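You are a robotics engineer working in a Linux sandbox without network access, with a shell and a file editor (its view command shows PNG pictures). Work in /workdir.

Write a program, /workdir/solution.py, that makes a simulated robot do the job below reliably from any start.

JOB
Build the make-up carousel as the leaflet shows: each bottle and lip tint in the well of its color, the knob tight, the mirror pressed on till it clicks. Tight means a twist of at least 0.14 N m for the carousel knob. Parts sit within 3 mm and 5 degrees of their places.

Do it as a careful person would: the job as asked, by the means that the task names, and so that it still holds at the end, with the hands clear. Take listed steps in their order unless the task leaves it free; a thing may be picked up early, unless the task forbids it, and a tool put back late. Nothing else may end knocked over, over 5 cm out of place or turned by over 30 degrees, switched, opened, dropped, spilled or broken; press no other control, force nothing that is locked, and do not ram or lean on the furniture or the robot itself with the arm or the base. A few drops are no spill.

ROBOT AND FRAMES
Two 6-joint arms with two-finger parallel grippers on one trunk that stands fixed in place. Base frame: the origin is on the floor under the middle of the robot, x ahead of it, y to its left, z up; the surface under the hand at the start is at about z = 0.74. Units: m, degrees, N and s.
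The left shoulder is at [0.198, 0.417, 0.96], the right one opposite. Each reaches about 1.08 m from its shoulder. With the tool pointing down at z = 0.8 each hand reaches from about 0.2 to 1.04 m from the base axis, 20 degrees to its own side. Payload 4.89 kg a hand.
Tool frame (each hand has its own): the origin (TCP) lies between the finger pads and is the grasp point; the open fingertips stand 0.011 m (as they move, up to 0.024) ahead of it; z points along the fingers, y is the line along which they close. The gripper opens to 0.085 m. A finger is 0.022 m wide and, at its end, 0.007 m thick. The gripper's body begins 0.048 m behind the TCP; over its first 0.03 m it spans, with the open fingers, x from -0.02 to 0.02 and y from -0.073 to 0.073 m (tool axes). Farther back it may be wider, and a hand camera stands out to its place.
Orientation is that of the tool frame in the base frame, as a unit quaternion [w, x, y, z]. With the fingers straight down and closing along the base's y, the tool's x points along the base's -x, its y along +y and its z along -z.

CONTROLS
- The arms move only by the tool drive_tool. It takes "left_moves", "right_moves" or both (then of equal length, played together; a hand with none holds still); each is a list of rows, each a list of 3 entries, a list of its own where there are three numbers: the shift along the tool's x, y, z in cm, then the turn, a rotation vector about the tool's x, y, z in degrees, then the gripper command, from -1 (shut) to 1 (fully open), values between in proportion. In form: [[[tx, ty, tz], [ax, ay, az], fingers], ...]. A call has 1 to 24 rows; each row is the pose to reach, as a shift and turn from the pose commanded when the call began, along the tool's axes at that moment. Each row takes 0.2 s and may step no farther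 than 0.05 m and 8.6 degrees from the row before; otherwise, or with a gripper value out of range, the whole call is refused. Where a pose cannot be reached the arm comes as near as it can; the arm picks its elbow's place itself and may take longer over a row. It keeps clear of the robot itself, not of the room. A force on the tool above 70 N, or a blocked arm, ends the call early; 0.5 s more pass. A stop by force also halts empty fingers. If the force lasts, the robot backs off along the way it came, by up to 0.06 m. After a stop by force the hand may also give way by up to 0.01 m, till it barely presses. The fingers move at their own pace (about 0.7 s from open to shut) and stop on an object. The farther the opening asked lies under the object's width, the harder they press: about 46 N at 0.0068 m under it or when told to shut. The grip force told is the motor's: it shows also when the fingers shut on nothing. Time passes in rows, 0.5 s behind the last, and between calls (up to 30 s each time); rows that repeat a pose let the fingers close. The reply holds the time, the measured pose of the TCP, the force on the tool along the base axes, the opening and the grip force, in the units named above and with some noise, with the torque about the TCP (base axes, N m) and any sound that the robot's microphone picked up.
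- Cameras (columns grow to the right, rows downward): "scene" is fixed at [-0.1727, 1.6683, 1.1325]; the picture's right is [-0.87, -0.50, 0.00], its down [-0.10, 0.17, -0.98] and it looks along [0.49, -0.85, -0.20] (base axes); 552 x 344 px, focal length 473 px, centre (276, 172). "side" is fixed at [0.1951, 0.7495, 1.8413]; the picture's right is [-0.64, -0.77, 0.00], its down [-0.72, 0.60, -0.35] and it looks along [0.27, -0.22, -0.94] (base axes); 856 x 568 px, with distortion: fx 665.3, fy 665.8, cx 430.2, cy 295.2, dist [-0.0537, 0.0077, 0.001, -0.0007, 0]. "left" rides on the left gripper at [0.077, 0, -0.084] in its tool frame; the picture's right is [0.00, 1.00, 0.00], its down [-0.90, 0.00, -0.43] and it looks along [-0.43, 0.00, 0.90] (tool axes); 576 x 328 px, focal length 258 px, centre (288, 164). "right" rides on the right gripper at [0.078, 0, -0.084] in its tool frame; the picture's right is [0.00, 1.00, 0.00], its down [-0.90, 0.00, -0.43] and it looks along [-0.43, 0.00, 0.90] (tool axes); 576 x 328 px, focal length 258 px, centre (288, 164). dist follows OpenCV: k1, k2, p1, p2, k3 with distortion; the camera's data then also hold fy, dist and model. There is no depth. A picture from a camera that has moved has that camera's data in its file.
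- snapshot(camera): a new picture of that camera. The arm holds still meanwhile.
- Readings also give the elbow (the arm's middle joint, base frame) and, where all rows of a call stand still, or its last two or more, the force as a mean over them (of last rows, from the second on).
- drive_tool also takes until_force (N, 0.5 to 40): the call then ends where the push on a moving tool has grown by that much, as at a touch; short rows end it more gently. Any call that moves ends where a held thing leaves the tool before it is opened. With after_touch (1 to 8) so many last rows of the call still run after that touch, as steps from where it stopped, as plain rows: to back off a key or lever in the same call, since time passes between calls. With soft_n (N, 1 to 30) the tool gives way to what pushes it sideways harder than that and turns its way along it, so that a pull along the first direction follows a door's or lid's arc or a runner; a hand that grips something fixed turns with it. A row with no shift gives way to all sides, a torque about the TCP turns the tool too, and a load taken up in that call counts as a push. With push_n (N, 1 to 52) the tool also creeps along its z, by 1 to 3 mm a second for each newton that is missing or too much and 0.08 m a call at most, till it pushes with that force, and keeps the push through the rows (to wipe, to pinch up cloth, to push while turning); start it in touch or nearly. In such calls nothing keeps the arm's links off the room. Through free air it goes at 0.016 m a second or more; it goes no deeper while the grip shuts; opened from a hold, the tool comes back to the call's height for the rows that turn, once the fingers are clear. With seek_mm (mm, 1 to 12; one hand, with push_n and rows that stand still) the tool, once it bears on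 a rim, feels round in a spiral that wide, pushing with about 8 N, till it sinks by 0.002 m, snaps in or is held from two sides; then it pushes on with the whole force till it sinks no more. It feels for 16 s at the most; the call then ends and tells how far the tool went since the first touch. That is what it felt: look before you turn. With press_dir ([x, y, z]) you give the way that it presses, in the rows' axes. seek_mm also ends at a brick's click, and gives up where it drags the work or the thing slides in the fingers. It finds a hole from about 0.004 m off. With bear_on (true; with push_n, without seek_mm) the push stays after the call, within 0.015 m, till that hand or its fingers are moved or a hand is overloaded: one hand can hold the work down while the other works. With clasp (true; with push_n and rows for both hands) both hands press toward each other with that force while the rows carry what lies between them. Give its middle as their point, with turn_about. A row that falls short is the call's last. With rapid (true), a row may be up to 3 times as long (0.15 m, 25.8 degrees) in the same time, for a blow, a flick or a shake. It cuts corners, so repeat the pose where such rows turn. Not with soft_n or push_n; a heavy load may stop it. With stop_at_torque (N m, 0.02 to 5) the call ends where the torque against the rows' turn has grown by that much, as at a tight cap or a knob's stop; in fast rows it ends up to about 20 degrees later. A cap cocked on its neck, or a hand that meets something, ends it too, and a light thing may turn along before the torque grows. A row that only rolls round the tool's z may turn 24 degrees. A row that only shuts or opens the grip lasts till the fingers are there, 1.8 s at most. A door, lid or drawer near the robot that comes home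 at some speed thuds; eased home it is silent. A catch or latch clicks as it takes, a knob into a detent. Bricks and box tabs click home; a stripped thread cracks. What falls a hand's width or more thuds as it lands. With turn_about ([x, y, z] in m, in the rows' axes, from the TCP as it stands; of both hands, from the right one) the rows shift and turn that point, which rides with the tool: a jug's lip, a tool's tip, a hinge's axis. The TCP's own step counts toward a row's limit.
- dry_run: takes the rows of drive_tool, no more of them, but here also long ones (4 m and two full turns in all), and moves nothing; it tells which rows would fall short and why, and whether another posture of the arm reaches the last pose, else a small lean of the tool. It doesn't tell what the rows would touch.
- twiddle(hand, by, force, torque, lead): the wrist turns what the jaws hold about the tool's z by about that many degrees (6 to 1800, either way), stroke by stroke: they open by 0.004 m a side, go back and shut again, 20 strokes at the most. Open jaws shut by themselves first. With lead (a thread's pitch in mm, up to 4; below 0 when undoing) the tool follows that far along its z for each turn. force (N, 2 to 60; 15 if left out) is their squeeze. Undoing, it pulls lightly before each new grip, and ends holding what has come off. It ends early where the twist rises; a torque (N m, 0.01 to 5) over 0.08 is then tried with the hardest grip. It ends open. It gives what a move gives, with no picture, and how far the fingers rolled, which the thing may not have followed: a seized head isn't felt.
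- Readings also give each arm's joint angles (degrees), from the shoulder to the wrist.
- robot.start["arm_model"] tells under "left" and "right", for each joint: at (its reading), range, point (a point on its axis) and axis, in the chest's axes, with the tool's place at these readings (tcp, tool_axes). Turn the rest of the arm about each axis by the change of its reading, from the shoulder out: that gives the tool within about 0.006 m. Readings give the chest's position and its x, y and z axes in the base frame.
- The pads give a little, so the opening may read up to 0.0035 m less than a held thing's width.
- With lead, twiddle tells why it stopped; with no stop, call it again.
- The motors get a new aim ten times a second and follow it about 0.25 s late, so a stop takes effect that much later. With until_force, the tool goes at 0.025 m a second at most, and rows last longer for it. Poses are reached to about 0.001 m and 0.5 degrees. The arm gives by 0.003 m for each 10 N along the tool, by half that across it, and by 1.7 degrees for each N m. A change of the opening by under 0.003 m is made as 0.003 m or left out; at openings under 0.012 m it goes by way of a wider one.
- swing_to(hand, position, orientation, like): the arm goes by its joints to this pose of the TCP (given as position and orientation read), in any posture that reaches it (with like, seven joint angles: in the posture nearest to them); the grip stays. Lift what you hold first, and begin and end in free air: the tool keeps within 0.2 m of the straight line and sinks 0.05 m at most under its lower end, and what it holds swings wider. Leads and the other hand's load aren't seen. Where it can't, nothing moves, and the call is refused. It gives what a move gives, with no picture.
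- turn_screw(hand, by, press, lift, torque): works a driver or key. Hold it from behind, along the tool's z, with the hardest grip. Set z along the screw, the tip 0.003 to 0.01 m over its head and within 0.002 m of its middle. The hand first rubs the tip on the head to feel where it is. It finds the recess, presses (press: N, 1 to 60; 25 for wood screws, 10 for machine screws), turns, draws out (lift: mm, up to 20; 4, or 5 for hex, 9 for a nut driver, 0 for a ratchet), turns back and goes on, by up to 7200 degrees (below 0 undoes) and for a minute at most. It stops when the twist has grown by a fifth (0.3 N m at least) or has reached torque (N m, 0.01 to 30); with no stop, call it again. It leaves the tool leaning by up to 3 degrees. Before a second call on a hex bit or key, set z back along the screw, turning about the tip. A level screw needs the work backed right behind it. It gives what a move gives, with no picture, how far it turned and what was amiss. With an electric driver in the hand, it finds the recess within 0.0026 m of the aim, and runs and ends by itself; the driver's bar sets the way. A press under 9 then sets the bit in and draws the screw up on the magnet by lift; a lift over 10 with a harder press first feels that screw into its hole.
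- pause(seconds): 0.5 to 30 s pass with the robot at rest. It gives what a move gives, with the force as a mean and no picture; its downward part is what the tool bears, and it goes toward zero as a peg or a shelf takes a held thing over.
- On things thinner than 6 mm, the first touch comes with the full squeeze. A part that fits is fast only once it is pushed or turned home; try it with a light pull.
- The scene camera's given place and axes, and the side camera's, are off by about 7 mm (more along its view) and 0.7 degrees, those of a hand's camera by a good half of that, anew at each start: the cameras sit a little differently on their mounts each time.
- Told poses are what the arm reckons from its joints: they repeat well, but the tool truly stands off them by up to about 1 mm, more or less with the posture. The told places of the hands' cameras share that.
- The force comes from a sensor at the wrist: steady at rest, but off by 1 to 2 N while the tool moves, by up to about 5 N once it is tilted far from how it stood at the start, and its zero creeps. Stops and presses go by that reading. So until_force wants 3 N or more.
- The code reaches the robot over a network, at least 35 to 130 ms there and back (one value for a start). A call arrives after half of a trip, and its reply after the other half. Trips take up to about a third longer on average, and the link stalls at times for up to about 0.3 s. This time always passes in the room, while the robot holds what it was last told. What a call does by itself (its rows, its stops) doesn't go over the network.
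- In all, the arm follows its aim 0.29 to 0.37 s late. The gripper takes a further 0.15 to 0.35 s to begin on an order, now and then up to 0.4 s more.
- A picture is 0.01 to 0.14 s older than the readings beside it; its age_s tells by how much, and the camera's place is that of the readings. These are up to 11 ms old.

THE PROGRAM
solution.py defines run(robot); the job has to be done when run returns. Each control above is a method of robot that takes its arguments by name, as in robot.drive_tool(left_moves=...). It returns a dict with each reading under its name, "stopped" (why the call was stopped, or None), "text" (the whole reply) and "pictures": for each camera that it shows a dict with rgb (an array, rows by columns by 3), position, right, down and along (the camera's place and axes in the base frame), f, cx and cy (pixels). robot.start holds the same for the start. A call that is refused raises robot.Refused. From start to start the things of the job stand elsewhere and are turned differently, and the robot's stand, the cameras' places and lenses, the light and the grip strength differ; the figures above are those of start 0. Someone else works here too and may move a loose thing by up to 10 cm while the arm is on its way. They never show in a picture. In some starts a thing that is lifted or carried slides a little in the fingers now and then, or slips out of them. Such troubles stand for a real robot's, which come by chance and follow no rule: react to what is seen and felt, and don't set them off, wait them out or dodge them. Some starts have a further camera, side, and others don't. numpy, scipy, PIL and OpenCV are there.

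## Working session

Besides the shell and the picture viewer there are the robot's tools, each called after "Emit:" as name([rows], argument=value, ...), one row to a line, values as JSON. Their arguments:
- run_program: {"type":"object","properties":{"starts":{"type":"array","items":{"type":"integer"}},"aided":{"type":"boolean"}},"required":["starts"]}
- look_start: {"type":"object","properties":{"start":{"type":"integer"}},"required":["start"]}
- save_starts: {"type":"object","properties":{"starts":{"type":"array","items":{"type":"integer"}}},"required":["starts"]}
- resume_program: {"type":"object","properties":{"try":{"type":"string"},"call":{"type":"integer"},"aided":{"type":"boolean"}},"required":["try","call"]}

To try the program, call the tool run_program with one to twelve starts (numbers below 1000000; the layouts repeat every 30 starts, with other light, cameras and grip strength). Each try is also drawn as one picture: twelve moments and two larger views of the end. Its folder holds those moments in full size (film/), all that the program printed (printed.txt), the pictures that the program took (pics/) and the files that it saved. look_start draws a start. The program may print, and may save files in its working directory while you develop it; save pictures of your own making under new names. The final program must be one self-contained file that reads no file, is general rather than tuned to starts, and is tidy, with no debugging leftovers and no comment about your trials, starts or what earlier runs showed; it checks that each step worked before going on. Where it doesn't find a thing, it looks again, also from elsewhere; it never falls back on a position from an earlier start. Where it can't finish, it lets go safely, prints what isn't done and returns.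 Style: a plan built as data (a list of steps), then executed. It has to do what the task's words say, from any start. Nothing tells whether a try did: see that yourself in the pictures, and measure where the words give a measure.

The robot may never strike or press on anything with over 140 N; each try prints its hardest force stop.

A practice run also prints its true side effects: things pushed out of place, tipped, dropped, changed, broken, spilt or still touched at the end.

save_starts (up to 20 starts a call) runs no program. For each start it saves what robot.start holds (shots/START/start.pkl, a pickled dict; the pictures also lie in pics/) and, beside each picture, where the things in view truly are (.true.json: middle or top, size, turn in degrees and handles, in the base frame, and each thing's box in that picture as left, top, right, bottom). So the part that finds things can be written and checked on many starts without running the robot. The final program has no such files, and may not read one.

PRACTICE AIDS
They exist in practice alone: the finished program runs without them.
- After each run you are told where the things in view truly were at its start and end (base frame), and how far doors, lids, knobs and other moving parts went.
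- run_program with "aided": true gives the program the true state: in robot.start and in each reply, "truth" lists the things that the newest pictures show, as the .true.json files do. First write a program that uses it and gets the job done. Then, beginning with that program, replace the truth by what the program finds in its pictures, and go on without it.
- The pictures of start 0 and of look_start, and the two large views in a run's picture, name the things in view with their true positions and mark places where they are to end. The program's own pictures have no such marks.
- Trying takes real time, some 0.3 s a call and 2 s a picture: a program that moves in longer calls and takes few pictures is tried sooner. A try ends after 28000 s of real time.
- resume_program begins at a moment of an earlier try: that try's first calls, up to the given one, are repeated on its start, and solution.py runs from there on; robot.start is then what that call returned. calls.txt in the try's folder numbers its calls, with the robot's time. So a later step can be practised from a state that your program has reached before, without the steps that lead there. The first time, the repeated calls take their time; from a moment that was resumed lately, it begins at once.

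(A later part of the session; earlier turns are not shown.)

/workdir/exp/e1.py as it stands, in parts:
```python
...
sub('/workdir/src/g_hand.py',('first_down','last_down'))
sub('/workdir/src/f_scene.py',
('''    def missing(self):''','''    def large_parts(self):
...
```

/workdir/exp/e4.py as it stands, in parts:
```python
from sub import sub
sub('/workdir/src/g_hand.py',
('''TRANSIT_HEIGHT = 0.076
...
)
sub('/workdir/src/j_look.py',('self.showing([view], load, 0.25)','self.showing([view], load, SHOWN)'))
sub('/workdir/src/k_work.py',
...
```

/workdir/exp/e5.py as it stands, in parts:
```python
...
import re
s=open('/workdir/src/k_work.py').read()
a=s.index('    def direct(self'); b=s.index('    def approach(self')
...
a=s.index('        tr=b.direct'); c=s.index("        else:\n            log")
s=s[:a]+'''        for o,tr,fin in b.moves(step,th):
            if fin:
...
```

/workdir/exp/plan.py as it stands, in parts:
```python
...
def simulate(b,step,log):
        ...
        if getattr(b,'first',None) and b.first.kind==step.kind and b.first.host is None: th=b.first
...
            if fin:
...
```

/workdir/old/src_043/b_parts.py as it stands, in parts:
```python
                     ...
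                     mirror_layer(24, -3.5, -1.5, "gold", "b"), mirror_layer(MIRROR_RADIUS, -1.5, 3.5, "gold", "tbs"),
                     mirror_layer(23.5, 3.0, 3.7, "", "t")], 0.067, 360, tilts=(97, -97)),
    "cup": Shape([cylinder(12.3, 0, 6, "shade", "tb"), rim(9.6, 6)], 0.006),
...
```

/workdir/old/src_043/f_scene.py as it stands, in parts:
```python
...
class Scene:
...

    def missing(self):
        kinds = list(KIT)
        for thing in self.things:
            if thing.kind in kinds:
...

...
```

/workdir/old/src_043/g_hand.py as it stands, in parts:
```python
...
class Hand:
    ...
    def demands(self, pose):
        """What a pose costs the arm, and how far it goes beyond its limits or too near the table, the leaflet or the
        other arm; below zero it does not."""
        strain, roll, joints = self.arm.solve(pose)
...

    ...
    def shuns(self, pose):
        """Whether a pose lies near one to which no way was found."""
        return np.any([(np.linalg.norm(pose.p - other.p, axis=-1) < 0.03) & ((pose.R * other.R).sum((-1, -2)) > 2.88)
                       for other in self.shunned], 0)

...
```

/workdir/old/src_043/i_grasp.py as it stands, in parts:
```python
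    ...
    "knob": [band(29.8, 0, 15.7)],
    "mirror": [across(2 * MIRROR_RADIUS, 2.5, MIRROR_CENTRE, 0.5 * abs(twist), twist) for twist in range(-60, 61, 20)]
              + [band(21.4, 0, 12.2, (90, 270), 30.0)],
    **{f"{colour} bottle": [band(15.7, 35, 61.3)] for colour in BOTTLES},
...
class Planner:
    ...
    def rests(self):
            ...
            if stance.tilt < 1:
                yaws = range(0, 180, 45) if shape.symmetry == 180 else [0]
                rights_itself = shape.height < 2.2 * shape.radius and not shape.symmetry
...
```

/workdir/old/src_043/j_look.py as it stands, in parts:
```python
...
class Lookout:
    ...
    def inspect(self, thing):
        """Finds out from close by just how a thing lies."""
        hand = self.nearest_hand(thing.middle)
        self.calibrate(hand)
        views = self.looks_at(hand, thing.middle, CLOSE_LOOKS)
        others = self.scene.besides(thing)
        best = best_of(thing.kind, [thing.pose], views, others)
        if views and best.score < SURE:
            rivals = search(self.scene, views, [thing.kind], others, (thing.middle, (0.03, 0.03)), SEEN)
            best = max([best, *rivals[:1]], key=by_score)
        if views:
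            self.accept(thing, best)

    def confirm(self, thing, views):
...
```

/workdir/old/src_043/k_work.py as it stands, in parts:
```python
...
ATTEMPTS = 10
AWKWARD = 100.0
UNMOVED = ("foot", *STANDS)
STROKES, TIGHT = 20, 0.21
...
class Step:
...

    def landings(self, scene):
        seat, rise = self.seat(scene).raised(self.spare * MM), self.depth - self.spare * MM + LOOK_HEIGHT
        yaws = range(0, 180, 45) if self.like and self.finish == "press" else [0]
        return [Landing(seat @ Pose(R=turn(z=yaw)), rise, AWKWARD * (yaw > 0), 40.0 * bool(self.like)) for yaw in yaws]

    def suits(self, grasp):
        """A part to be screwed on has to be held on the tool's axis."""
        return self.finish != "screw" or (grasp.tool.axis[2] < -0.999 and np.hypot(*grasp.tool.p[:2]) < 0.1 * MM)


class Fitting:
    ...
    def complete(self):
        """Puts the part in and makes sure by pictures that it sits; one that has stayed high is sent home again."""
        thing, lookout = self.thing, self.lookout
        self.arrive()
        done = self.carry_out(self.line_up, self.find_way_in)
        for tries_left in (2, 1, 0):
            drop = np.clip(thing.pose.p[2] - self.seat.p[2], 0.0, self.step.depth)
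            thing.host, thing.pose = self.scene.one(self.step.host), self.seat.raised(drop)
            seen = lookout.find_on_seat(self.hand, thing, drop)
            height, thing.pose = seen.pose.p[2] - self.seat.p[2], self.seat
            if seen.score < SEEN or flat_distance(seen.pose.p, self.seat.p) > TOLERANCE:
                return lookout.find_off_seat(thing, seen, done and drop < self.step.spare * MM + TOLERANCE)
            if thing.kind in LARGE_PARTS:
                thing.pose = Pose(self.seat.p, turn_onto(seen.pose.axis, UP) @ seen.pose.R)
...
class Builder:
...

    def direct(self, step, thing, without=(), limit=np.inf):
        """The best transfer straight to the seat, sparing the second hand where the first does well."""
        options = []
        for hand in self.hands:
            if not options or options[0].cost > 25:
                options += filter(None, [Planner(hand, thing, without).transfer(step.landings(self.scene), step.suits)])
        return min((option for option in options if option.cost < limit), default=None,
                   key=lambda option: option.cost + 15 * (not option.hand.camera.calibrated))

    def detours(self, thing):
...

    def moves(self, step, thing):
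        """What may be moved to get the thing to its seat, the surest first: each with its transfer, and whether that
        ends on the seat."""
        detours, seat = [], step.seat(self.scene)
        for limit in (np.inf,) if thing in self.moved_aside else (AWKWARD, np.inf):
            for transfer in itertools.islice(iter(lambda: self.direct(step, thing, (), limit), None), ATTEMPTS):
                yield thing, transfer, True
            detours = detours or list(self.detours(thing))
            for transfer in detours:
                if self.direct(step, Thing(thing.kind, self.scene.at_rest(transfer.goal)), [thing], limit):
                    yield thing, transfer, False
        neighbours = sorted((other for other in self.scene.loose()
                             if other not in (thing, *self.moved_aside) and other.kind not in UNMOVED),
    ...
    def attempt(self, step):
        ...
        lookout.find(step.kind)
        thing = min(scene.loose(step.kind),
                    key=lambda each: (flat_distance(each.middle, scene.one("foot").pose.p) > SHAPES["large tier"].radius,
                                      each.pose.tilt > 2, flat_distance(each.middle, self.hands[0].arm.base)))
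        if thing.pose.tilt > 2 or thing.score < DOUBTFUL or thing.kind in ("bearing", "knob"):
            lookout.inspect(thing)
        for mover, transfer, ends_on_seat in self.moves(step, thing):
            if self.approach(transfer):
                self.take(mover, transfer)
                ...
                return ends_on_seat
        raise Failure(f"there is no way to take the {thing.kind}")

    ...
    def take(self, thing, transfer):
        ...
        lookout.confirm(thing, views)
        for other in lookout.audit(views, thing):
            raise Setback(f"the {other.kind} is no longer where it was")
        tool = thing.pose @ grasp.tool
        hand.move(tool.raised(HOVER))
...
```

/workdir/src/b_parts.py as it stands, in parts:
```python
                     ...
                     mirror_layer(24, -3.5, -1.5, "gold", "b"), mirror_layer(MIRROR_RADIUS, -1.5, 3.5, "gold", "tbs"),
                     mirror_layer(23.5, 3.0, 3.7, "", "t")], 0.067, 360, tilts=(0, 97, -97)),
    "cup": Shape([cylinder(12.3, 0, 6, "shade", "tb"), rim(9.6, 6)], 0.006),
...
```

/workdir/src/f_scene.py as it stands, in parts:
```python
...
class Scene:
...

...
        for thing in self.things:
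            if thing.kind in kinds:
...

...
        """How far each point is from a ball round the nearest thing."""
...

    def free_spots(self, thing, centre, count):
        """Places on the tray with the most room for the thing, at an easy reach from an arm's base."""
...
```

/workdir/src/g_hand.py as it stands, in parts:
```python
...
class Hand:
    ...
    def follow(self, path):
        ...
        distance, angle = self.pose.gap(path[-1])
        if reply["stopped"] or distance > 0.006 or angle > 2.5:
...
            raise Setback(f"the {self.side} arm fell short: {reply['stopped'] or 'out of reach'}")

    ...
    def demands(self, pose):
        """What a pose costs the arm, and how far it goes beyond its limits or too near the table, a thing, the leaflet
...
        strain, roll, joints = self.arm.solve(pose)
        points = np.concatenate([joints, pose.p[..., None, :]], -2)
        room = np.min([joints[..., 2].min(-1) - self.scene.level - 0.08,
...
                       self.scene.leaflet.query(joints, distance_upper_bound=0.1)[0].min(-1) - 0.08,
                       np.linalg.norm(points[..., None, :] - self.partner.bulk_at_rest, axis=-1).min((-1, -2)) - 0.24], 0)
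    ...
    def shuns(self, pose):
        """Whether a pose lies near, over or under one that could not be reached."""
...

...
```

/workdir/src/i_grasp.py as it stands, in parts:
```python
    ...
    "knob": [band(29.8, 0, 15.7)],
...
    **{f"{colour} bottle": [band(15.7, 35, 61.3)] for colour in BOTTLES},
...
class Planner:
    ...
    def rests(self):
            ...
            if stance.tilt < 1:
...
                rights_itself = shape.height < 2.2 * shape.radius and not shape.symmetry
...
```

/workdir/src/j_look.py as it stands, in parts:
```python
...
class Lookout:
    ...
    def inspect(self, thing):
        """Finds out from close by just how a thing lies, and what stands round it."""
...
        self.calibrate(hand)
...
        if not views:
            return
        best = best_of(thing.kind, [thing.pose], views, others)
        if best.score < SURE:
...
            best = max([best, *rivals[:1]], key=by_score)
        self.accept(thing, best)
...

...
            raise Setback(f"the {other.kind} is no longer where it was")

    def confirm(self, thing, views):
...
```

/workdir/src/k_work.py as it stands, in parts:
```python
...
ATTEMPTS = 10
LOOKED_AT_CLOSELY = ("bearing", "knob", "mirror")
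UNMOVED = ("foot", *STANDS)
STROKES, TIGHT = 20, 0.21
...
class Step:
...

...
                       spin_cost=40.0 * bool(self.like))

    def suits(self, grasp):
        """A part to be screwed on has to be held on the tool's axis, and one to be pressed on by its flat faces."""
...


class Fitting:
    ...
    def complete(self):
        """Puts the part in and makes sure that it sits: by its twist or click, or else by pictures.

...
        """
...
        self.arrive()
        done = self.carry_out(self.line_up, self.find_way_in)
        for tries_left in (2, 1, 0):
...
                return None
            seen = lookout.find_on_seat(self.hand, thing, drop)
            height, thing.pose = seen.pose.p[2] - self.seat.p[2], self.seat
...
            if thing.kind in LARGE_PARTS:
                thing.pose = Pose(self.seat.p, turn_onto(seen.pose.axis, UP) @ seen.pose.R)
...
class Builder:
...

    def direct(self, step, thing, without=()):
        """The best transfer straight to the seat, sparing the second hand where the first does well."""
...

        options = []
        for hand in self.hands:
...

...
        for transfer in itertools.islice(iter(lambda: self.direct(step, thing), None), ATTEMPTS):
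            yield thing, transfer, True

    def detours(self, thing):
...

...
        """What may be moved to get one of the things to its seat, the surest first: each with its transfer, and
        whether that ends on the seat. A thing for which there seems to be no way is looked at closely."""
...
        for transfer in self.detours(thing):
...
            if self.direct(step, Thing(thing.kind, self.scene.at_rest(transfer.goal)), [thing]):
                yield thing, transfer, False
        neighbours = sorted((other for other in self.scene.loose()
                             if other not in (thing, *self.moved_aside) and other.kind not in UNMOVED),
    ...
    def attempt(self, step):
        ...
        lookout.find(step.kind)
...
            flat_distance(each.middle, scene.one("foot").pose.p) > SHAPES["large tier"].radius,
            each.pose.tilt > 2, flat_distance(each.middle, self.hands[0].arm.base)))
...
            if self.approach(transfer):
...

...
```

```bash
cd /workdir
cd exp && python3 - <<'EOF'
from sub import sub
S='/workdir/src/'
sub(S+'b_parts.py',("0.067, 360, tilts=(97, -97)),","0.067, 360, tilts=(0, 97, -97)),"))
sub(S+'f_scene.py',("""    def missing(self):
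        kinds = list(KIT)
""","""    def missing(self, wanted=KIT):
        kinds = list(wanted)
"""),
("""    def free_spots(self""","""    def gaps_to_things(self, points):
        \"\"\"How far each point is from a ball round the nearest thing.\"\"\"
        middles = np.reshape([thing.middle for thing in self.things], (-1, 3))
        gaps = np.linalg.norm(points[..., None, :] - middles, axis=-1) - [thing.shape.extent for thing in self.things]
        return gaps.min(-1, initial=np.inf)

    def free_spots(self"""))
sub(S+'g_hand.py',("""        if reply["stopped"] or distance > 0.006 or angle > 2.5:
""","""        if reply["stopped"] or distance > 0.006 or angle > 2.5:
            self.shunned.append(path[-1])
"""),
("""how far it goes beyond its limits or too near the table, the leaflet or the
        other arm; below zero it does not.""","""how far it goes beyond its limits or too near the table, a thing, the leaflet
        or the other arm; below zero it does not."""),
("""        room = np.min([joints[..., 2].min(-1) - self.scene.level - 0.08,
""","""        room = np.min([joints[..., 2].min(-1) - self.scene.level - 0.08,
                       self.scene.gaps_to_things(joints).min(-1) - 0.065,
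"""),
("""lies near one to which no way was found.\"\"\"
        return np.any([(np.linalg.norm(pose.p - other.p, axis=-1) < 0.03) & ((pose.R * other.R).sum((-1, -2)) > 2.88)
                       for other in self.shunned], 0)""","""lies near, over or under one that could not be reached.\"\"\"
        return np.any([(np.linalg.norm((pose.p - other.p)[..., :2], axis=-1) < 0.03)
                       & ((pose.R * other.R).sum((-1, -2)) > 2.88) for other in self.shunned], 0)"""))
sub(S+'i_grasp.py',("""    "mirror": [across(2 * MIRROR_RADIUS, 2.5, MIRROR_CENTRE, 0.5 * abs(twist), twist) for twist in range(-60, 61, 20)]
              + [band(21.4, 0, 12.2, (90, 270), 30.0)],""",
"""    "mirror": [band(7, 28, 62, (0, 180)), band(21.4, 0, 12.2, (90, 270), 30.0),
               *[across(2 * MIRROR_RADIUS, 2.5, MIRROR_CENTRE, 0.5 * abs(twist), twist) for twist in range(-60, 61, 20)]],"""),
("yaws = range(0, 180, 45) if shape.symmetry == 180 else [0]","yaws = [0] if HOLDS[self.thing.kind][0].headings == ALL_ROUND else range(0, 180, 30)"))
sub(S+'j_look.py',("""        \"\"\"Finds out from close by just how a thing lies.\"\"\"
        hand = self.nearest_hand(thing.middle)
        self.calibrate(hand)
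        views = self.looks_at(hand, thing.middle, CLOSE_LOOKS)
        others = self.scene.besides(thing)
        best = best_of(thing.kind, [thing.pose], views, others)
        if views and best.score < SURE:
            rivals = search(self.scene, views, [thing.kind], others, (thing.middle, (0.03, 0.03)), SEEN)
            best = max([best, *rivals[:1]], key=by_score)
        if views:
            self.accept(thing, best)
""","""        \"\"\"Finds out from close by just how a thing lies, and what stands round it.\"\"\"
        scene, hand = self.scene, self.nearest_hand(thing.middle)
        self.calibrate(hand)
        views, others = self.looks_at(hand, thing.middle, CLOSE_LOOKS), scene.besides(thing)
        if not views:
            return
        best = best_of(thing.kind, [thing.pose], views, others)
        if best.score < SURE:
            rivals = search(scene, views, [thing.kind], others, (thing.middle, (0.03, 0.03)), SEEN)
            best = max([best, *rivals[:1]], key=by_score)
        self.accept(thing, best)
        self.check_others(thing, views)
        scene.things += search(scene, views, scene.missing(FIXTURES), scene.things, (thing.middle, (0.06, 0.06)))

    def check_others(self, thing, views):
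        for other in self.audit(views, thing):
            raise Setback(f"the {other.kind} is no longer where it was")
"""))
sub(S+'k_work.py',("AWKWARD = 100.0\n","LOOKED_AT_CLOSELY = (\"bearing\", \"knob\", \"mirror\")\n"),
("""    def landings(self, scene):
        seat, rise = self.seat(scene).raised(self.spare * MM), self.depth - self.spare * MM + LOOK_HEIGHT
        yaws = range(0, 180, 45) if self.like and self.finish == "press" else [0]
        return [Landing(seat @ Pose(R=turn(z=yaw)), rise, AWKWARD * (yaw > 0), 40.0 * bool(self.like)) for yaw in yaws]

    def suits(self, grasp):
        \"\"\"A part to be screwed on has to be held on the tool's axis.\"\"\"
        return self.finish != "screw" or (grasp.tool.axis[2] < -0.999 and np.hypot(*grasp.tool.p[:2]) < 0.1 * MM)
""","""    def landing(self, scene):
        return Landing(self.seat(scene).raised(self.spare * MM), self.depth - self.spare * MM + LOOK_HEIGHT,
                       spin_cost=40.0 * bool(self.like))

    def suits(self, grasp):
        \"\"\"A part to be screwed on has to be held on the tool's axis, and one to be pressed on by its flat faces.\"\"\"
        if self.finish == "screw":
            return grasp.tool.axis[2] < -0.999 and np.hypot(*grasp.tool.p[:2]) < 0.1 * MM
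        return self.finish != "press" or grasp.width < 10 * MM
"""),
("""        \"\"\"Puts the part in and makes sure by pictures that it sits; one that has stayed high is sent home again.\"\"\"
        thing, lookout = self.thing, self.lookout
""","""        \"\"\"Puts the part in and makes sure that it sits: by its twist or click, or else by pictures.

        One that has stayed high is sent home again.
        \"\"\"
        thing, lookout, step = self.thing, self.lookout, self.step
"""),
("""            drop = np.clip(thing.pose.p[2] - self.seat.p[2], 0.0, self.step.depth)
            thing.host, thing.pose = self.scene.one(self.step.host), self.seat.raised(drop)
            seen =""","""            drop = np.clip(thing.pose.p[2] - self.seat.p[2], 0.0, step.depth)
            thing.host, thing.pose = self.scene.one(step.host), self.seat.raised(drop)
            if done and step.finish in ("screw", "press"):
                return None
            seen ="""),
("""            if seen.score < SEEN or flat_distance(seen.pose.p, self.seat.p) > TOLERANCE:
                return lookout.find_off_seat(thing, seen, done and drop < self.step.spare * MM + TOLERANCE)
""","""            is_on_post = done and step.host == "foot"
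            if seen.score < SEEN or (flat_distance(seen.pose.p, self.seat.p) > TOLERANCE and not is_on_post):
                return lookout.find_off_seat(thing, seen, done and drop < step.spare * MM + TOLERANCE)
"""),
("""    def direct(self, step, thing, without=(), limit=np.inf):
        \"\"\"The best transfer straight to the seat, sparing the second hand where the first does well.\"\"\"
        options = []
        for hand in self.hands:
            if not options or options[0].cost > 25:
                options += filter(None, [Planner(hand, thing, without).transfer(step.landings(self.scene), step.suits)])
        return min((option for option in options if option.cost < limit), default=None,
                   key=lambda option: option.cost + 15 * (not option.hand.camera.calibrated))
""","""    def direct(self, step, thing, without=()):
        \"\"\"The best transfer straight to the seat, sparing the second hand where the first does well.\"\"\"
        def burden(transfer):
            return transfer.cost + 15 * (not transfer.hand.camera.calibrated) + 8 * len(transfer.hand.shunned)

        options = []
        for hand in self.hands:
            if not options or burden(options[0]) > 25:
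                options += filter(None, [Planner(hand, thing, without).transfer([step.landing(self.scene)], step.suits)])
        return min(options, default=None, key=burden)

    def direct_moves(self, step, thing):
        for transfer in itertools.islice(iter(lambda: self.direct(step, thing), None), ATTEMPTS):
            yield thing, transfer, True
"""),
("""    def moves(self, step, thing):
        \"\"\"What may be moved to get the thing to its seat, the surest first: each with its transfer, and whether that
        ends on the seat.\"\"\"
        detours, seat = [], step.seat(self.scene)
        for limit in (np.inf,) if thing in self.moved_aside else (AWKWARD, np.inf):
            for transfer in itertools.islice(iter(lambda: self.direct(step, thing, (), limit), None), ATTEMPTS):
                yield thing, transfer, True
            detours = detours or list(self.detours(thing))
            for transfer in detours:
                if self.direct(step, Thing(thing.kind, self.scene.at_rest(transfer.goal)), [thing], limit):
                    yield thing, transfer, False
""","""    def moves(self, step, things):
        \"\"\"What may be moved to get one of the things to its seat, the surest first: each with its transfer, and
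        whether that ends on the seat. A thing for which there seems to be no way is looked at closely.\"\"\"
        for thing in things:
            if thing.pose.tilt < 2 and thing.score > DOUBTFUL and thing.kind not in LOOKED_AT_CLOSELY:
                yield from self.direct_moves(step, thing)
            self.lookout.inspect(thing)
            yield from self.direct_moves(step, thing)
        thing, seat, detours = things[0], step.seat(self.scene), []
        for transfer in self.detours(thing):
            detours.append(transfer)
            if self.direct(step, Thing(thing.kind, self.scene.at_rest(transfer.goal)), [thing]):
                yield thing, transfer, False
"""),
("""        thing = min(scene.loose(step.kind),
                    key=lambda each: (flat_distance(each.middle, scene.one("foot").pose.p) > SHAPES["large tier"].radius,
                                      each.pose.tilt > 2, flat_distance(each.middle, self.hands[0].arm.base)))
        if thing.pose.tilt > 2 or thing.score < DOUBTFUL or thing.kind in ("bearing", "knob"):
            lookout.inspect(thing)
        for mover, transfer, ends_on_seat in self.moves(step, thing):
""","""        things = sorted(scene.loose(step.kind), key=lambda each: (
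            flat_distance(each.middle, scene.one("foot").pose.p) > SHAPES["large tier"].radius,
            each.pose.tilt > 2, flat_distance(each.middle, self.hands[0].arm.base)))
        for mover, transfer, ends_on_seat in self.moves(step, things):
"""),
("no way to take the {thing.kind}","no way to take the {step.kind}"),
("""        for other in lookout.audit(views, thing):
            raise Setback(f"the {other.kind} is no longer where it was")
""","""        lookout.check_others(thing, views)
"""))
sub('plan.py',("for o,tr,fin in b.moves(step,th):","b.lookout.inspect=lambda t:None\n        for o,tr,fin in b.moves(step,[th]):"))
EOF
cd /workdir && ./build.sh && ls runs | tr '\n' ' '; cat exp/rs.py
```

```text
004_start1 005_start1 006_start1 007_start15 007_start25 007_start8 008_start0 008_start10 008_start12 008_start13 008_start16 008_start17 008_start2 008_start4 008_start5 008_start6 008_start7 008_start9 009_start7 010_start1 011_start1 012_start1 013_start1 014_start1 015_start1 016_start1 017_start1 018_start1 019_start1 020_start1 021_start1 022_start1 023_start1 024_start1 025_start1 026_start1 027_start1 028_start1 029_start1 029_start2 029_start3 030_start2 030_start5 030_start8 031_start30 031_start33 031_start34 031_start35 031_start36 031_start37 031_start38 031_start39 031_start40 031_start41 031_start44 031_start55 032_start30 032_start34 032_start35 032_start36 032_start37 032_start38 032_start39 032_start40 032_start44 032_start55 033_start31 033_start32 033_start33 033_start39 033_start41 033_start42 033_start43 033_start45 033_start46 033_start47 034_start47 035_start47 035_start48 035_start49 035_start50 035_start51 035_start52 035_start53 035_start54 035_start56 035_start57 036_start61 036_start62 036_start63 036_start69 036_start71 036_start72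 036_start73 036_start75 036_start76 036_start79 037_start75 038_start75 039_start75 040_start62 041_start62 042_start102 042_start105 042_start60 042_start64 042_start66 042_start82 042_start85 042_start86 042_start88 042_start89 043_start120 043_start121 043_start122 043_start123 043_start124 043_start125 043_start126 043_start127 043_start128 043_start129 044_start126 """replay the survey of a run from its raw pictures"""
from lib import *
import os
def raw_pics(run):
    run=sorted(glob.glob('/workdir/runs/'+run+'*'))[0]
    fs=sorted([f for f in glob.glob(run+'/pics/*.json') if '/000_' not in f and 'true' not in f],key=lambda f:int(os.path.basename(f).split('_')[0]))
    return run,fs
def load_pic(f):
    pic=json.load(open(f)); pic['rgb']=cv2.imread(f[:-5]+'.png')[:,:,::-1].copy(); return pic
def pose_of(pic): return Pose(pic['position'],Rotation.from_matrix(np.array([pic['right'],pic['down'],pic['along']]).T).as_matrix())
def replayer(run):
    run,fs=raw_pics(run); r=FakeRobot(int(run.split('start')[-1]))
    r.start=dict(r.start,pictures={s:load_pic(f'{run}/pics/000_{s}.json') for s in ('left','right')})
    b=Builder(r); b.used=0; b.views=[]
    for h in b.hands:
        h.pose=pose_of(r.start['pictures'][h.side])@CAMERA_ON_TOOL.inverse; h.camera=Camera(r.start['pictures'][h.side],h.pose)
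    def view_of(i,w=FULL_OPENING):
        h=b.hands['right' in fs[i]]; pic=load_pic(fs[i]); v=View(pic['rgb'],h.camera,pose_of(pic)@h.camera.given.inverse,w,None,None); v.raw=pic['rgb']; return v
    def view(self,target,*a,**k):
        v=view_of(b.used); px=v.project(target)
        if np.linalg.norm(px-(288,164))>25: return None
        b.used+=1; b.views.append(v); return v
    for h in b.hands: h.view=view.__get__(h)
    b.view_of=view_of
    return b
if __name__=='__main__':
    import plan
    b=replayer(sys.argv[1]); b.lookout.survey(); print(b.used,mm(b.scene.leaflet.data[[0,44]],0))
    print([(t.kind,mm(t.middle,0),round(t.pose.tilt),round(float(t.score),2)) for t in b.scene.things], b.scene.missing())
    log=[]
    for step in PLAN[:int(sys.argv[2])]: plan.simulate(b,step,log)
    print('\n'.join(l for c,t,l in log))
```

```bash
cd /workdir/exp && cat > pm.py <<'EOF'
# offline plan of the mirror step for every layout: pm.py parity
from lib import *
import plan,os
def latest():
    R={}
    for f in sorted(glob.glob('/workdir/runs/0[3-9]*/cp00.pkl')):
        r=f.split('/')[-2]
        if int(r[:3])>=32 and r[:3] not in('034','037','038','039','040','041'): R[int(r.split('start')[1])%30]=r
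    return dict(sorted(R.items()))
if __name__=='__main__':
  for lay,run in latest().items():
    if lay%2!=int(sys.argv[1]): continue
    b=builder_at(run,'cp00'); log=[]; sc=b.scene
    if sc.missing(): print(lay,run,'missing',sc.missing())
    for step in PLAN[:-1]:
        if sc.loose(step.kind):
            th=sc.loose(step.kind)[0]; th.pose=step.seat(sc); th.host=sc.one(step.host)
    if sc.loose('mirror'):
        plan.simulate(b,PLAN[-1],log); print(lay,' | '.join(l.replace('mirror ','') for c,t,l in log),flush=True)
EOF
export OMP_NUM_THREADS=1 OPENBLAS_NUM_THREADS=1; (python3 pm.py 0 > /tmp/a.txt 2>&1 & python3 pm.py 1 > /tmp/b.txt 2>&1; wait); cat /tmp/a.txt /tmp/b.txt | sort -n | sed 's/\.0//g; s/, /,/g'
```

```text
0 STAGE t97: left c24/2 world 22/75 tip [-0,-3,32] gaps 6/6 goal t0 1.6s | t0: left c2/0 world 0/0 tip [0,0,35] gaps 6/6 goal t0 0.3s
1 STAGE t97: left c35/14 world 44/55 tip [-3,2,34] gaps 6/6 goal t0 1.7s | t0: left c2/0 world 0/0 tip [0,0,28] gaps 6/6 goal t0 0.3s
2 STAGE t104: left c3/0 world 6/8 tip [0,-5,42] gaps 6/6 goal t97 3.3s | STAGE t97: left c19/2 world 37/60 tip [-0,-0,32] gaps 6/6 goal t0 0.8s | t0: left c6/0 world 15/15 tip [0,0,28] gaps 6/6 goal t0 0.2s
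3 STAGE t102: left c41/18 world 26/76 tip [1,-4,44] gaps 6/6 goal t0 1.1s | t0: left c2/0 world 0/0 tip [0,-0,35] gaps 6/6 goal t0 0.3s
4 STAGE t97: left c43/30 world 2/1 tip [-0,-5,7] gaps 6/6 goal t97 5.9s | STAGE t97: left c19/2 world 37/60 tip [0,-0,32] gaps 6/6 goal t0 0.7s | t0: left c1/0 world 0/0 tip [0,0,35] gaps 6/6 goal t0 0.2s
5 STAGE t97: right c18/1 world 52/45 tip [0,-1,36] gaps 6/6 goal t0 2.1s | t0: left c16/0 world 7/8 tip [-0,-0,28] gaps 6/6 goal t0 0.2s
6 STAGE t95: left c34/12 world 47/48 tip [3,2,34] gaps 6/6 goal t0 0.7s | t0: left c6/0 world 15/15 tip [0,0,28] gaps 6/6 goal t0 0.2s
7 STAGE t97: left c20/4 world 37/60 tip [-0,1,33] gaps 6/6 goal t0 1s | t0: left c2/0 world 0/0 tip [-0,0,28] gaps 6/6 goal t0 0.3s
8 STAGE t91: left c27/1 world 17/75 tip [0,-4,36] gaps 6/6 goal t0 1.1s | t0: left c2/0 world 0/0 tip [-0,0,28] gaps 6/6 goal t0 0.3s
9 STAGE t105: left c23/3 world 45/60 tip [-0,-1,37] gaps 6/6 goal t0 0.9s | t0: left c2/0 world 0/0 tip [0,-0,35] gaps 6/6 goal t0 0.2s
10 STAGE t94: left c22/6 world 49/45 tip [0,4,33] gaps 6/6 goal t0 0.9s | t0: left c2/0 world 0/0 tip [-0,-0,28] gaps 6/6 goal t0 0.2s
11 STAGE t97: right c18/2 world 44/53 tip [-0,1,33] gaps 6/6 goal t0 1.9s | t0: left c4/0 world 8/7 tip [0,0,28] gaps 6/6 goal t0 0.2s
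12 STAGE t97: left c18/2 world 60/38 tip [-0,3,34] gaps 6/6 goal t0 0.8s | t0: left c6/0 world 15/15 tip [0,-0,28] gaps 6/6 goal t0 0.2s
13 STAGE t97: left c19/4 world 45/52 tip [-0,2,34] gaps 6/6 goal t0 0.9s | t0: left c3/0 world 7/8 tip [0,-0,28] gaps 6/6 goal t0 0.2s
14 STAGE t96: left c19/4 world 44/53 tip [-0,2,34] gaps 6/6 goal t0 0.9s | t0: left c2/0 world 0/0 tip [-0,0,35] gaps 6/6 goal t0 0.2s
15 STAGE t99: right c33/14 world 37/62 tip [-3,1,34] gaps 6/6 goal t0 2s | t0: right c2/0 world 8/7 tip [-0,0,28] gaps 6/6 goal t0 0.4s
16 STAGE t95: left c20/17 world 10/9 tip [0,-2,42] gaps 6/6 goal t97 3.3s | STAGE t97: left c1/0 world 0/0 tip [0,-5,41] gaps 6/6 goal t97 1.9s | STAGE t97: left c18/2 world 37/60 tip [0,-0,32] gaps 6/6 goal t0 0.8s | t0: left c2/0 world 0/0 tip [0,-0,35] gaps 6/6 goal t0 0.3s
17 STAGE t100: left c32/14 world 52/55 tip [-3,2,34] gaps 6/6 goal t0 0.8s | t0: left c3/0 world 8/8 tip [-0,-0,28] gaps 6/6 goal t0 0.3s
18 STAGE t95: left c18/2 world 36/60 tip [-0,-0,32] gaps 6/6 goal t0 0.9s | t0: left c1/0 world 0/0 tip [0,-0,28] gaps 6/6 goal t0 0.3s
19 STAGE t101: right c34/14 world 53/55 tip [-3,2,34] gaps 6/6 goal t0 2s | t0: left c1/0 world 0/0 tip [0,0,35] gaps 6/6 goal t0 0.2s
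20 STAGE t97: left c18/2 world 52/45 tip [-0,2,33] gaps 6/6 goal t0 0.8s | t0: left c2/0 world 0/0 tip [0,-0,28] gaps 6/6 goal t0 0.2s
21 STAGE t97: left c19/2 world 45/53 tip [-0,1,33] gaps 6/6 goal t0 0.9s | t0: left c32/2 world 45/45 tip [-6,0,34] gaps 6/6 goal t0 0.3s
22 STAGE t101: left c21/2 world 42/60 tip [-0,-0,32] gaps 6/6 goal t0 0.9s | t0: left c3/0 world 7/7 tip [-0,-0,28] gaps 6/6 goal t0 0.2s
23 STAGE t97: left c21/2 world 37/60 tip [-0,-0,32] gaps 6/6 goal t0 0.9s | t0: left c8/0 world 23/23 tip [0,0,28] gaps 6/6 goal t0 0.2s
24 STAGE t93: left c16/1 world 55/37 tip [0,-0,36] gaps 6/6 goal t0 1.2s | t0: left c2/0 world 0/0 tip [-0,0,28] gaps 6/6 goal t0 0.3s
25 STAGE t97: left c27/23 world 6/5 tip [6,-3,48] gaps 6/6 goal t97 6.2s | STAGE t97: left c19/2 world 30/67 tip [0,-2,32] gaps 6/6 goal t0 0.9s | t0: left c2/0 world 0/0 tip [0,-0,35] gaps 6/6 goal t0 0.3s
26 STAGE t97: right c39/20 world 37/62 tip [-3,2,34] gaps 6/6 goal t0 1.8s | t0: left c6/0 world 15/15 tip [0,0,28] gaps 6/6 goal t0 0.2s
27 STAGE t93: left c25/6 world 49/45 tip [0,4,33] gaps 6/6 goal t0 0.9s | t0: left c2/0 world 0/0 tip [0,0,35] gaps 6/6 goal t0 0.3s
28 STAGE t95: left c24/8 world 35/60 tip [-0,2,32] gaps 6/6 goal t0 0.9s | t0: left c1/0 world 0/0 tip [-0,-0,28] gaps 6/6 goal t0 0.2s
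29 STAGE t98: left c30/3 world 31/68 tip [0,0,33] gaps 6/6 goal t0 0.7s | t0: left c1/0 world 0/0 tip [-0,-0,28] gaps 6/6 goal t0 0.2s
```

```bash
cd /workdir && for r in 042_start102 042_start105 042_start60 042_start64 042_start66 042_start82 042_start85 042_start86 042_start88 042_start89 036_start61 036_start62 036_start63; do echo "$r: $(./lg $r 120 | sed -n '/^CP 18/,$p' | grep -E '^load|^take' | sed 's/ w[0-9.]* *$//; s/load p[0-9]* //; s/take #[0-9]* mirror//' | head -5 | tr '\n' ';')"; done
```

```text
042_start102:  right c30 lean 38 world 59/42 tip [-2.0,3.0,34.0] gap 6;0.81 [0.01,0.31,0.06] [0.8,0.7,1.7];0.85 [0.07,-0.03,0.11] [-0.2,0,-0.3];0.86 [-0.16,-0.03,0.15] [-0.8,-0.7,-1.0];
042_start105:  left c40 lean 135 world 30/40 tip [-5.0,4.0,47.0] gap 6;0.79 [0.29,0.2,0.08] [0.1,0,0.3]; left c102 lean 67 world 29/69 tip [-3.0,2.0,33.0] gap 6;0.78 [-0.01,0.08,0.16] [0.1,0,-0.1];0.68 [0.2,0.11,0.1] [-0.1,0,-0.1];
042_start60:  right c20 lean 68 world 29/67 tip [0,-2.0,32.0] gap 6; right c34 lean -68 world 29/67 tip [0,-2.0,32.0] gap 6; right c49 lean 75 world 22/76 tip [2.0,0,37.0] gap 6;0.6 [0.03,-0.91,0.1] [-3.4,1.5,-1.6];0.72 [0.44,-0.12,-0.13] [6.4,-2.1,1.6];
042_start64:  left c49 lean -75 world 20/21 tip [6.0,0,34.0] gap 6;0.69 [-0.18,-0.35,0.05] [0.1,0,0.4]; left c59 lean 60 world 37/60 tip [0,0,32.0] gap 6;0.81 [0.07,-0.12,-0.03] [-1.6,0,-1.2];0.71 [-0.04,0.04,0.02] [1.4,0,0.8];
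042_start66:  right c45 lean -45 world 52/48 tip [-2.0,5.0,35.0] gap 6;0.58 [0.21,-0.17,0.08] [0.2,0,0.2];0.69 [-0.08,-0.18,0.03] [0.1,0,-0.1];0.69 [-0.07,0.02,0.04] [0,0,0];
042_start82:  left c62 lean 60 world 43/60 tip [0,1.0,33.0] gap 6;0.77 [0.11,0.06,0.11] [0,0.1,0];0.74 [-0.01,-0.02,0.1] [0.1,0,0.1];0.72 [-0.03,0.04,0.06] [0.1,0,0.1];
042_start85:  left c27 lean -98 world 6/5 tip [6.0,-3.0,48.0] gap 6;0.81 [0.13,0.03,0.25] [1.5,1.3,0.3]; left c18 lean -52 world 45/53 tip [0,1.0,33.0] gap 6;0.81 [0.04,0.01,0.07] [0,0,0];0.59 [-0.12,-0.01,0.04] [-0.5,0,0.4];
042_start86:  left c50 lean 135 world 40/40 tip [-5.0,4.0,47.0] gap 6;0.73 [0.25,0.37,-0.13] [0.3,0,0.4]; left c59 lean 60 world 37/60 tip [0,0,32.0] gap 6;0.77 [0.33,0.63,0.25] [-2.1,0.1,-0.5];0.72 [0.15,0.07,0.14] [2.0,0,1.1];
042_start88:  left c64 lean 60 world 36/60 tip [0,2.0,32.0] gap 6;0.7 [0.38,0.06,-0.01] [5.1,0.1,3.2];0.68 [0.14,-0.06,0.08] [-1.2,0,-0.7];0.66 [0.03,0.05,0.02] [1.2,0,0.7];0.65 [-0.03,-0.04,-0.02] [-0.2,0,-0.1];
042_start89:  left c21 lean 60 world 39/60 tip [0,-1.0,33.0] gap 6;0.62 [1.81,-1.04,0.43] [-7.5,0.9,-5.4];0.65 [-0.02,-0.12,0.01] [8.5,-0.2,4.7];0.63 [-0.03,-0.01,0.01] [1.0,0,0.5];0.63 [-0.03,-0.01,-0.02] [1.1,-0.2,0.6];
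036_start61:  left c80 lean 53 world 45/55 tip [-3.0,2.0,34.0] gap 6;0.8 [0,-0.17,0.21] [3.2,1.4,2.1];0.77 [-0.05,0.03,0.16] [0.3,0,0.2];0.78 [-0.14,-0.07,0.25] [-0.8,-0.7,-0.6];
036_start62:  left c62 lean 60 world 44/60 tip [0,1.0,33.0] gap 6; left c75 lean 53 world 50/55 tip [3.0,2.0,34.0] gap 6; left c75 lean 53 world 53/55 tip [-1.0,-1.0,37.0] gap 6; left c76 lean -53 world 50/55 tip [3.0,2.0,34.0] gap 6; left c79 lean 75 world 30/76 tip [1.0,-4.0,44.0] gap 6;
036_start63:  left c20 lean -60 world 38/60 tip [0,-2.0,36.0] gap 6; left c96 lean -68 world 28/68 tip [0,2.0,33.0] gap 6;0.74 [0.09,-0.01,0.2] [-0.1,0.1,-0.2];0.72 [-0.06,0.02,0.12] [-0.1,0.1,0];0.72 [-0.03,0,0.07] [0.1,0,0];
```

```bash
cd /workdir/exp && cat > fx.py <<'EOF'
# replay survey, then fixture search in the close looks of each thing
from rs import *
for run in sys.argv[1].split(','):
    b=replayer(run); t0=time.time(); b.lookout.survey(); sc=b.scene; _,fs=raw_pics(run)
    print(run,'%.0fs'%(time.time()-t0),[(t.kind,round(t.pose.tilt),round(float(t.score),2)) for t in sc.things if t.kind in('mirror','peg','knob')],'missing',sc.missing(KIT+tuple(FIXTURES)))
    cams=[(i,pose_of(json.load(open(f)))) for i,f in enumerate(fs) if 'left' in f and i>=b.used]
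    for th in list(sc.loose()):
        ix=[i for i,c in cams if np.hypot(*(c.inverse@th.middle)[:2])<0.008 and 0.18<(c.inverse@th.middle)[2]<0.26]
        ix=[i for i in ix if i-ix[0]<3]
        if len(ix)>1 and th.kind!='foot':
            V=[b.view_of(i) for i in ix]; t0=time.time()
            F=search(sc,V,sc.missing(FIXTURES),sc.things,(th.middle,(0.06,0.06)))
            print('  ',th.kind,ix,'%.1fs'%(time.time()-t0),[(f.kind,mm(f.middle-th.middle,0),round(float(f.score),2)) for f in F],flush=True)
            if F: cv2.imwrite('/workdir/pics/fx_%s_%s.png'%(run[-3:],th.kind[:4]),np.hstack([crop(v,f,sc.things,pad=3) for f in F for v in V]))
EOF
export OMP_NUM_THREADS=1 OPENBLAS_NUM_THREADS=1; rm -f ../pics/fx_*; (python3 fx.py 043_start120,043_start121,043_start122,043_start123,043_start124 > /tmp/a.txt 2>&1 & python3 fx.py 043_start125,043_start126,043_start127,043_start128,043_start129 > /tmp/b.txt 2>&1; wait); cat /tmp/a.txt /tmp/b.txt | sed 's/\.0\b//g; s/, /,/g'
```

```text
043_start120 41s [('mirror',97,0.71),('knob',0,0.7)] missing ['peg']
   bearing [16,17,18] 0.2s []
   mirror [251,252,253] 0.3s [('peg',[-8,-33,-3],0.56)]
   knob [163,164,165] 0.3s []
043_start121 91s [('mirror',96,0.68),('knob',0,0.66)] missing ['peg']
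   bearing [18,19,20] 0.4s []
   mirror [220,221,222] 0.3s []
   knob [164,165,166] 0.3s []
043_start122 45s [('knob',0,0.72),('mirror',105,0.68),('peg',0,0.63)] missing ['cup']
   bearing [18,19,20] 0.3s []
043_start123 48s [('knob',0,0.68),('mirror',102,0.64)] missing ['peg']
   bearing [16,17,18] 0.2s []
   knob [168,169,170] 0.3s []
   mirror [231,232,233] 0.6s []
043_start124 50s [('knob',26,0.72),('mirror',97,0.63)] missing ['cup','peg']
   bearing [18,19,20] 0.3s []
   knob [168,169,170] 0.3s []
   mirror [224,225,226] 0.5s [('peg',[-33,55,-12],0.52)]
043_start125 66s [('knob',0,0.72),('mirror',97,0.66)] missing ['cup','peg']
   bearing [18,19,20] 0.7s [('cup',[69,-24,-1],0.71)]
   spacer [143,144,145] 0.4s []
   knob [183,184,185] 0.5s [('peg',[2,-80,-20],0.53)]
043_start126 75s [('knob',18,0.67),('mirror',93,0.64),('peg',0,0.58)] missing ['cup']
   bearing [18,19,20] 0.3s [('cup',[74,-25,-0],0.68)]
043_start127 47s [('mirror',100,0.71),('knob',24,0.7)] missing ['peg']
   bearing [18,19,20] 0.3s []
   pink tint [182,183,184] 0.3s []
   mirror [227,228,229] 0.3s []
   knob [167,168,169] 0.2s []
043_start128 71s [('knob',0,0.66),('mirror',96,0.63)] missing ['cup','peg']
   bearing [16,17,18] 0.5s [('cup',[-18,-57,-1],0.55)]
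   knob [171,172,173] 0.4s []
   spacer [129,130,131] 0.2s []
   mirror [244,245,246] 0.4s []
043_start129 53s [('knob',0,0.71),('mirror',105,0.67)] missing ['peg']
   bearing [18,19,20] 0.3s []
   spacer [126,127,128] 0.2s []
   orange tint [189,190,191] 0.2s []
   knob [164,165,166] 0.3s []
   mirror [224,225,226] 0.5s []
```

```bash
cd /workdir/pics && python3 -c "
import cv2,glob,numpy as np
fs=sorted(glob.glob('fx_*')); print(fs)
ims=[cv2.imread(f) for f in fs]; ims+= [ims[0]*0]*(len(ims)%2)
cv2.imwrite('a.png',np.vstack([np.hstack(ims[i:i+2]) for i in range(0,len(ims),2)]))"
```

```text
['fx_120_mirr.png', 'fx_124_mirr.png', 'fx_125_bear.png', 'fx_125_knob.png', 'fx_126_bear.png', 'fx_128_bear.png']
```

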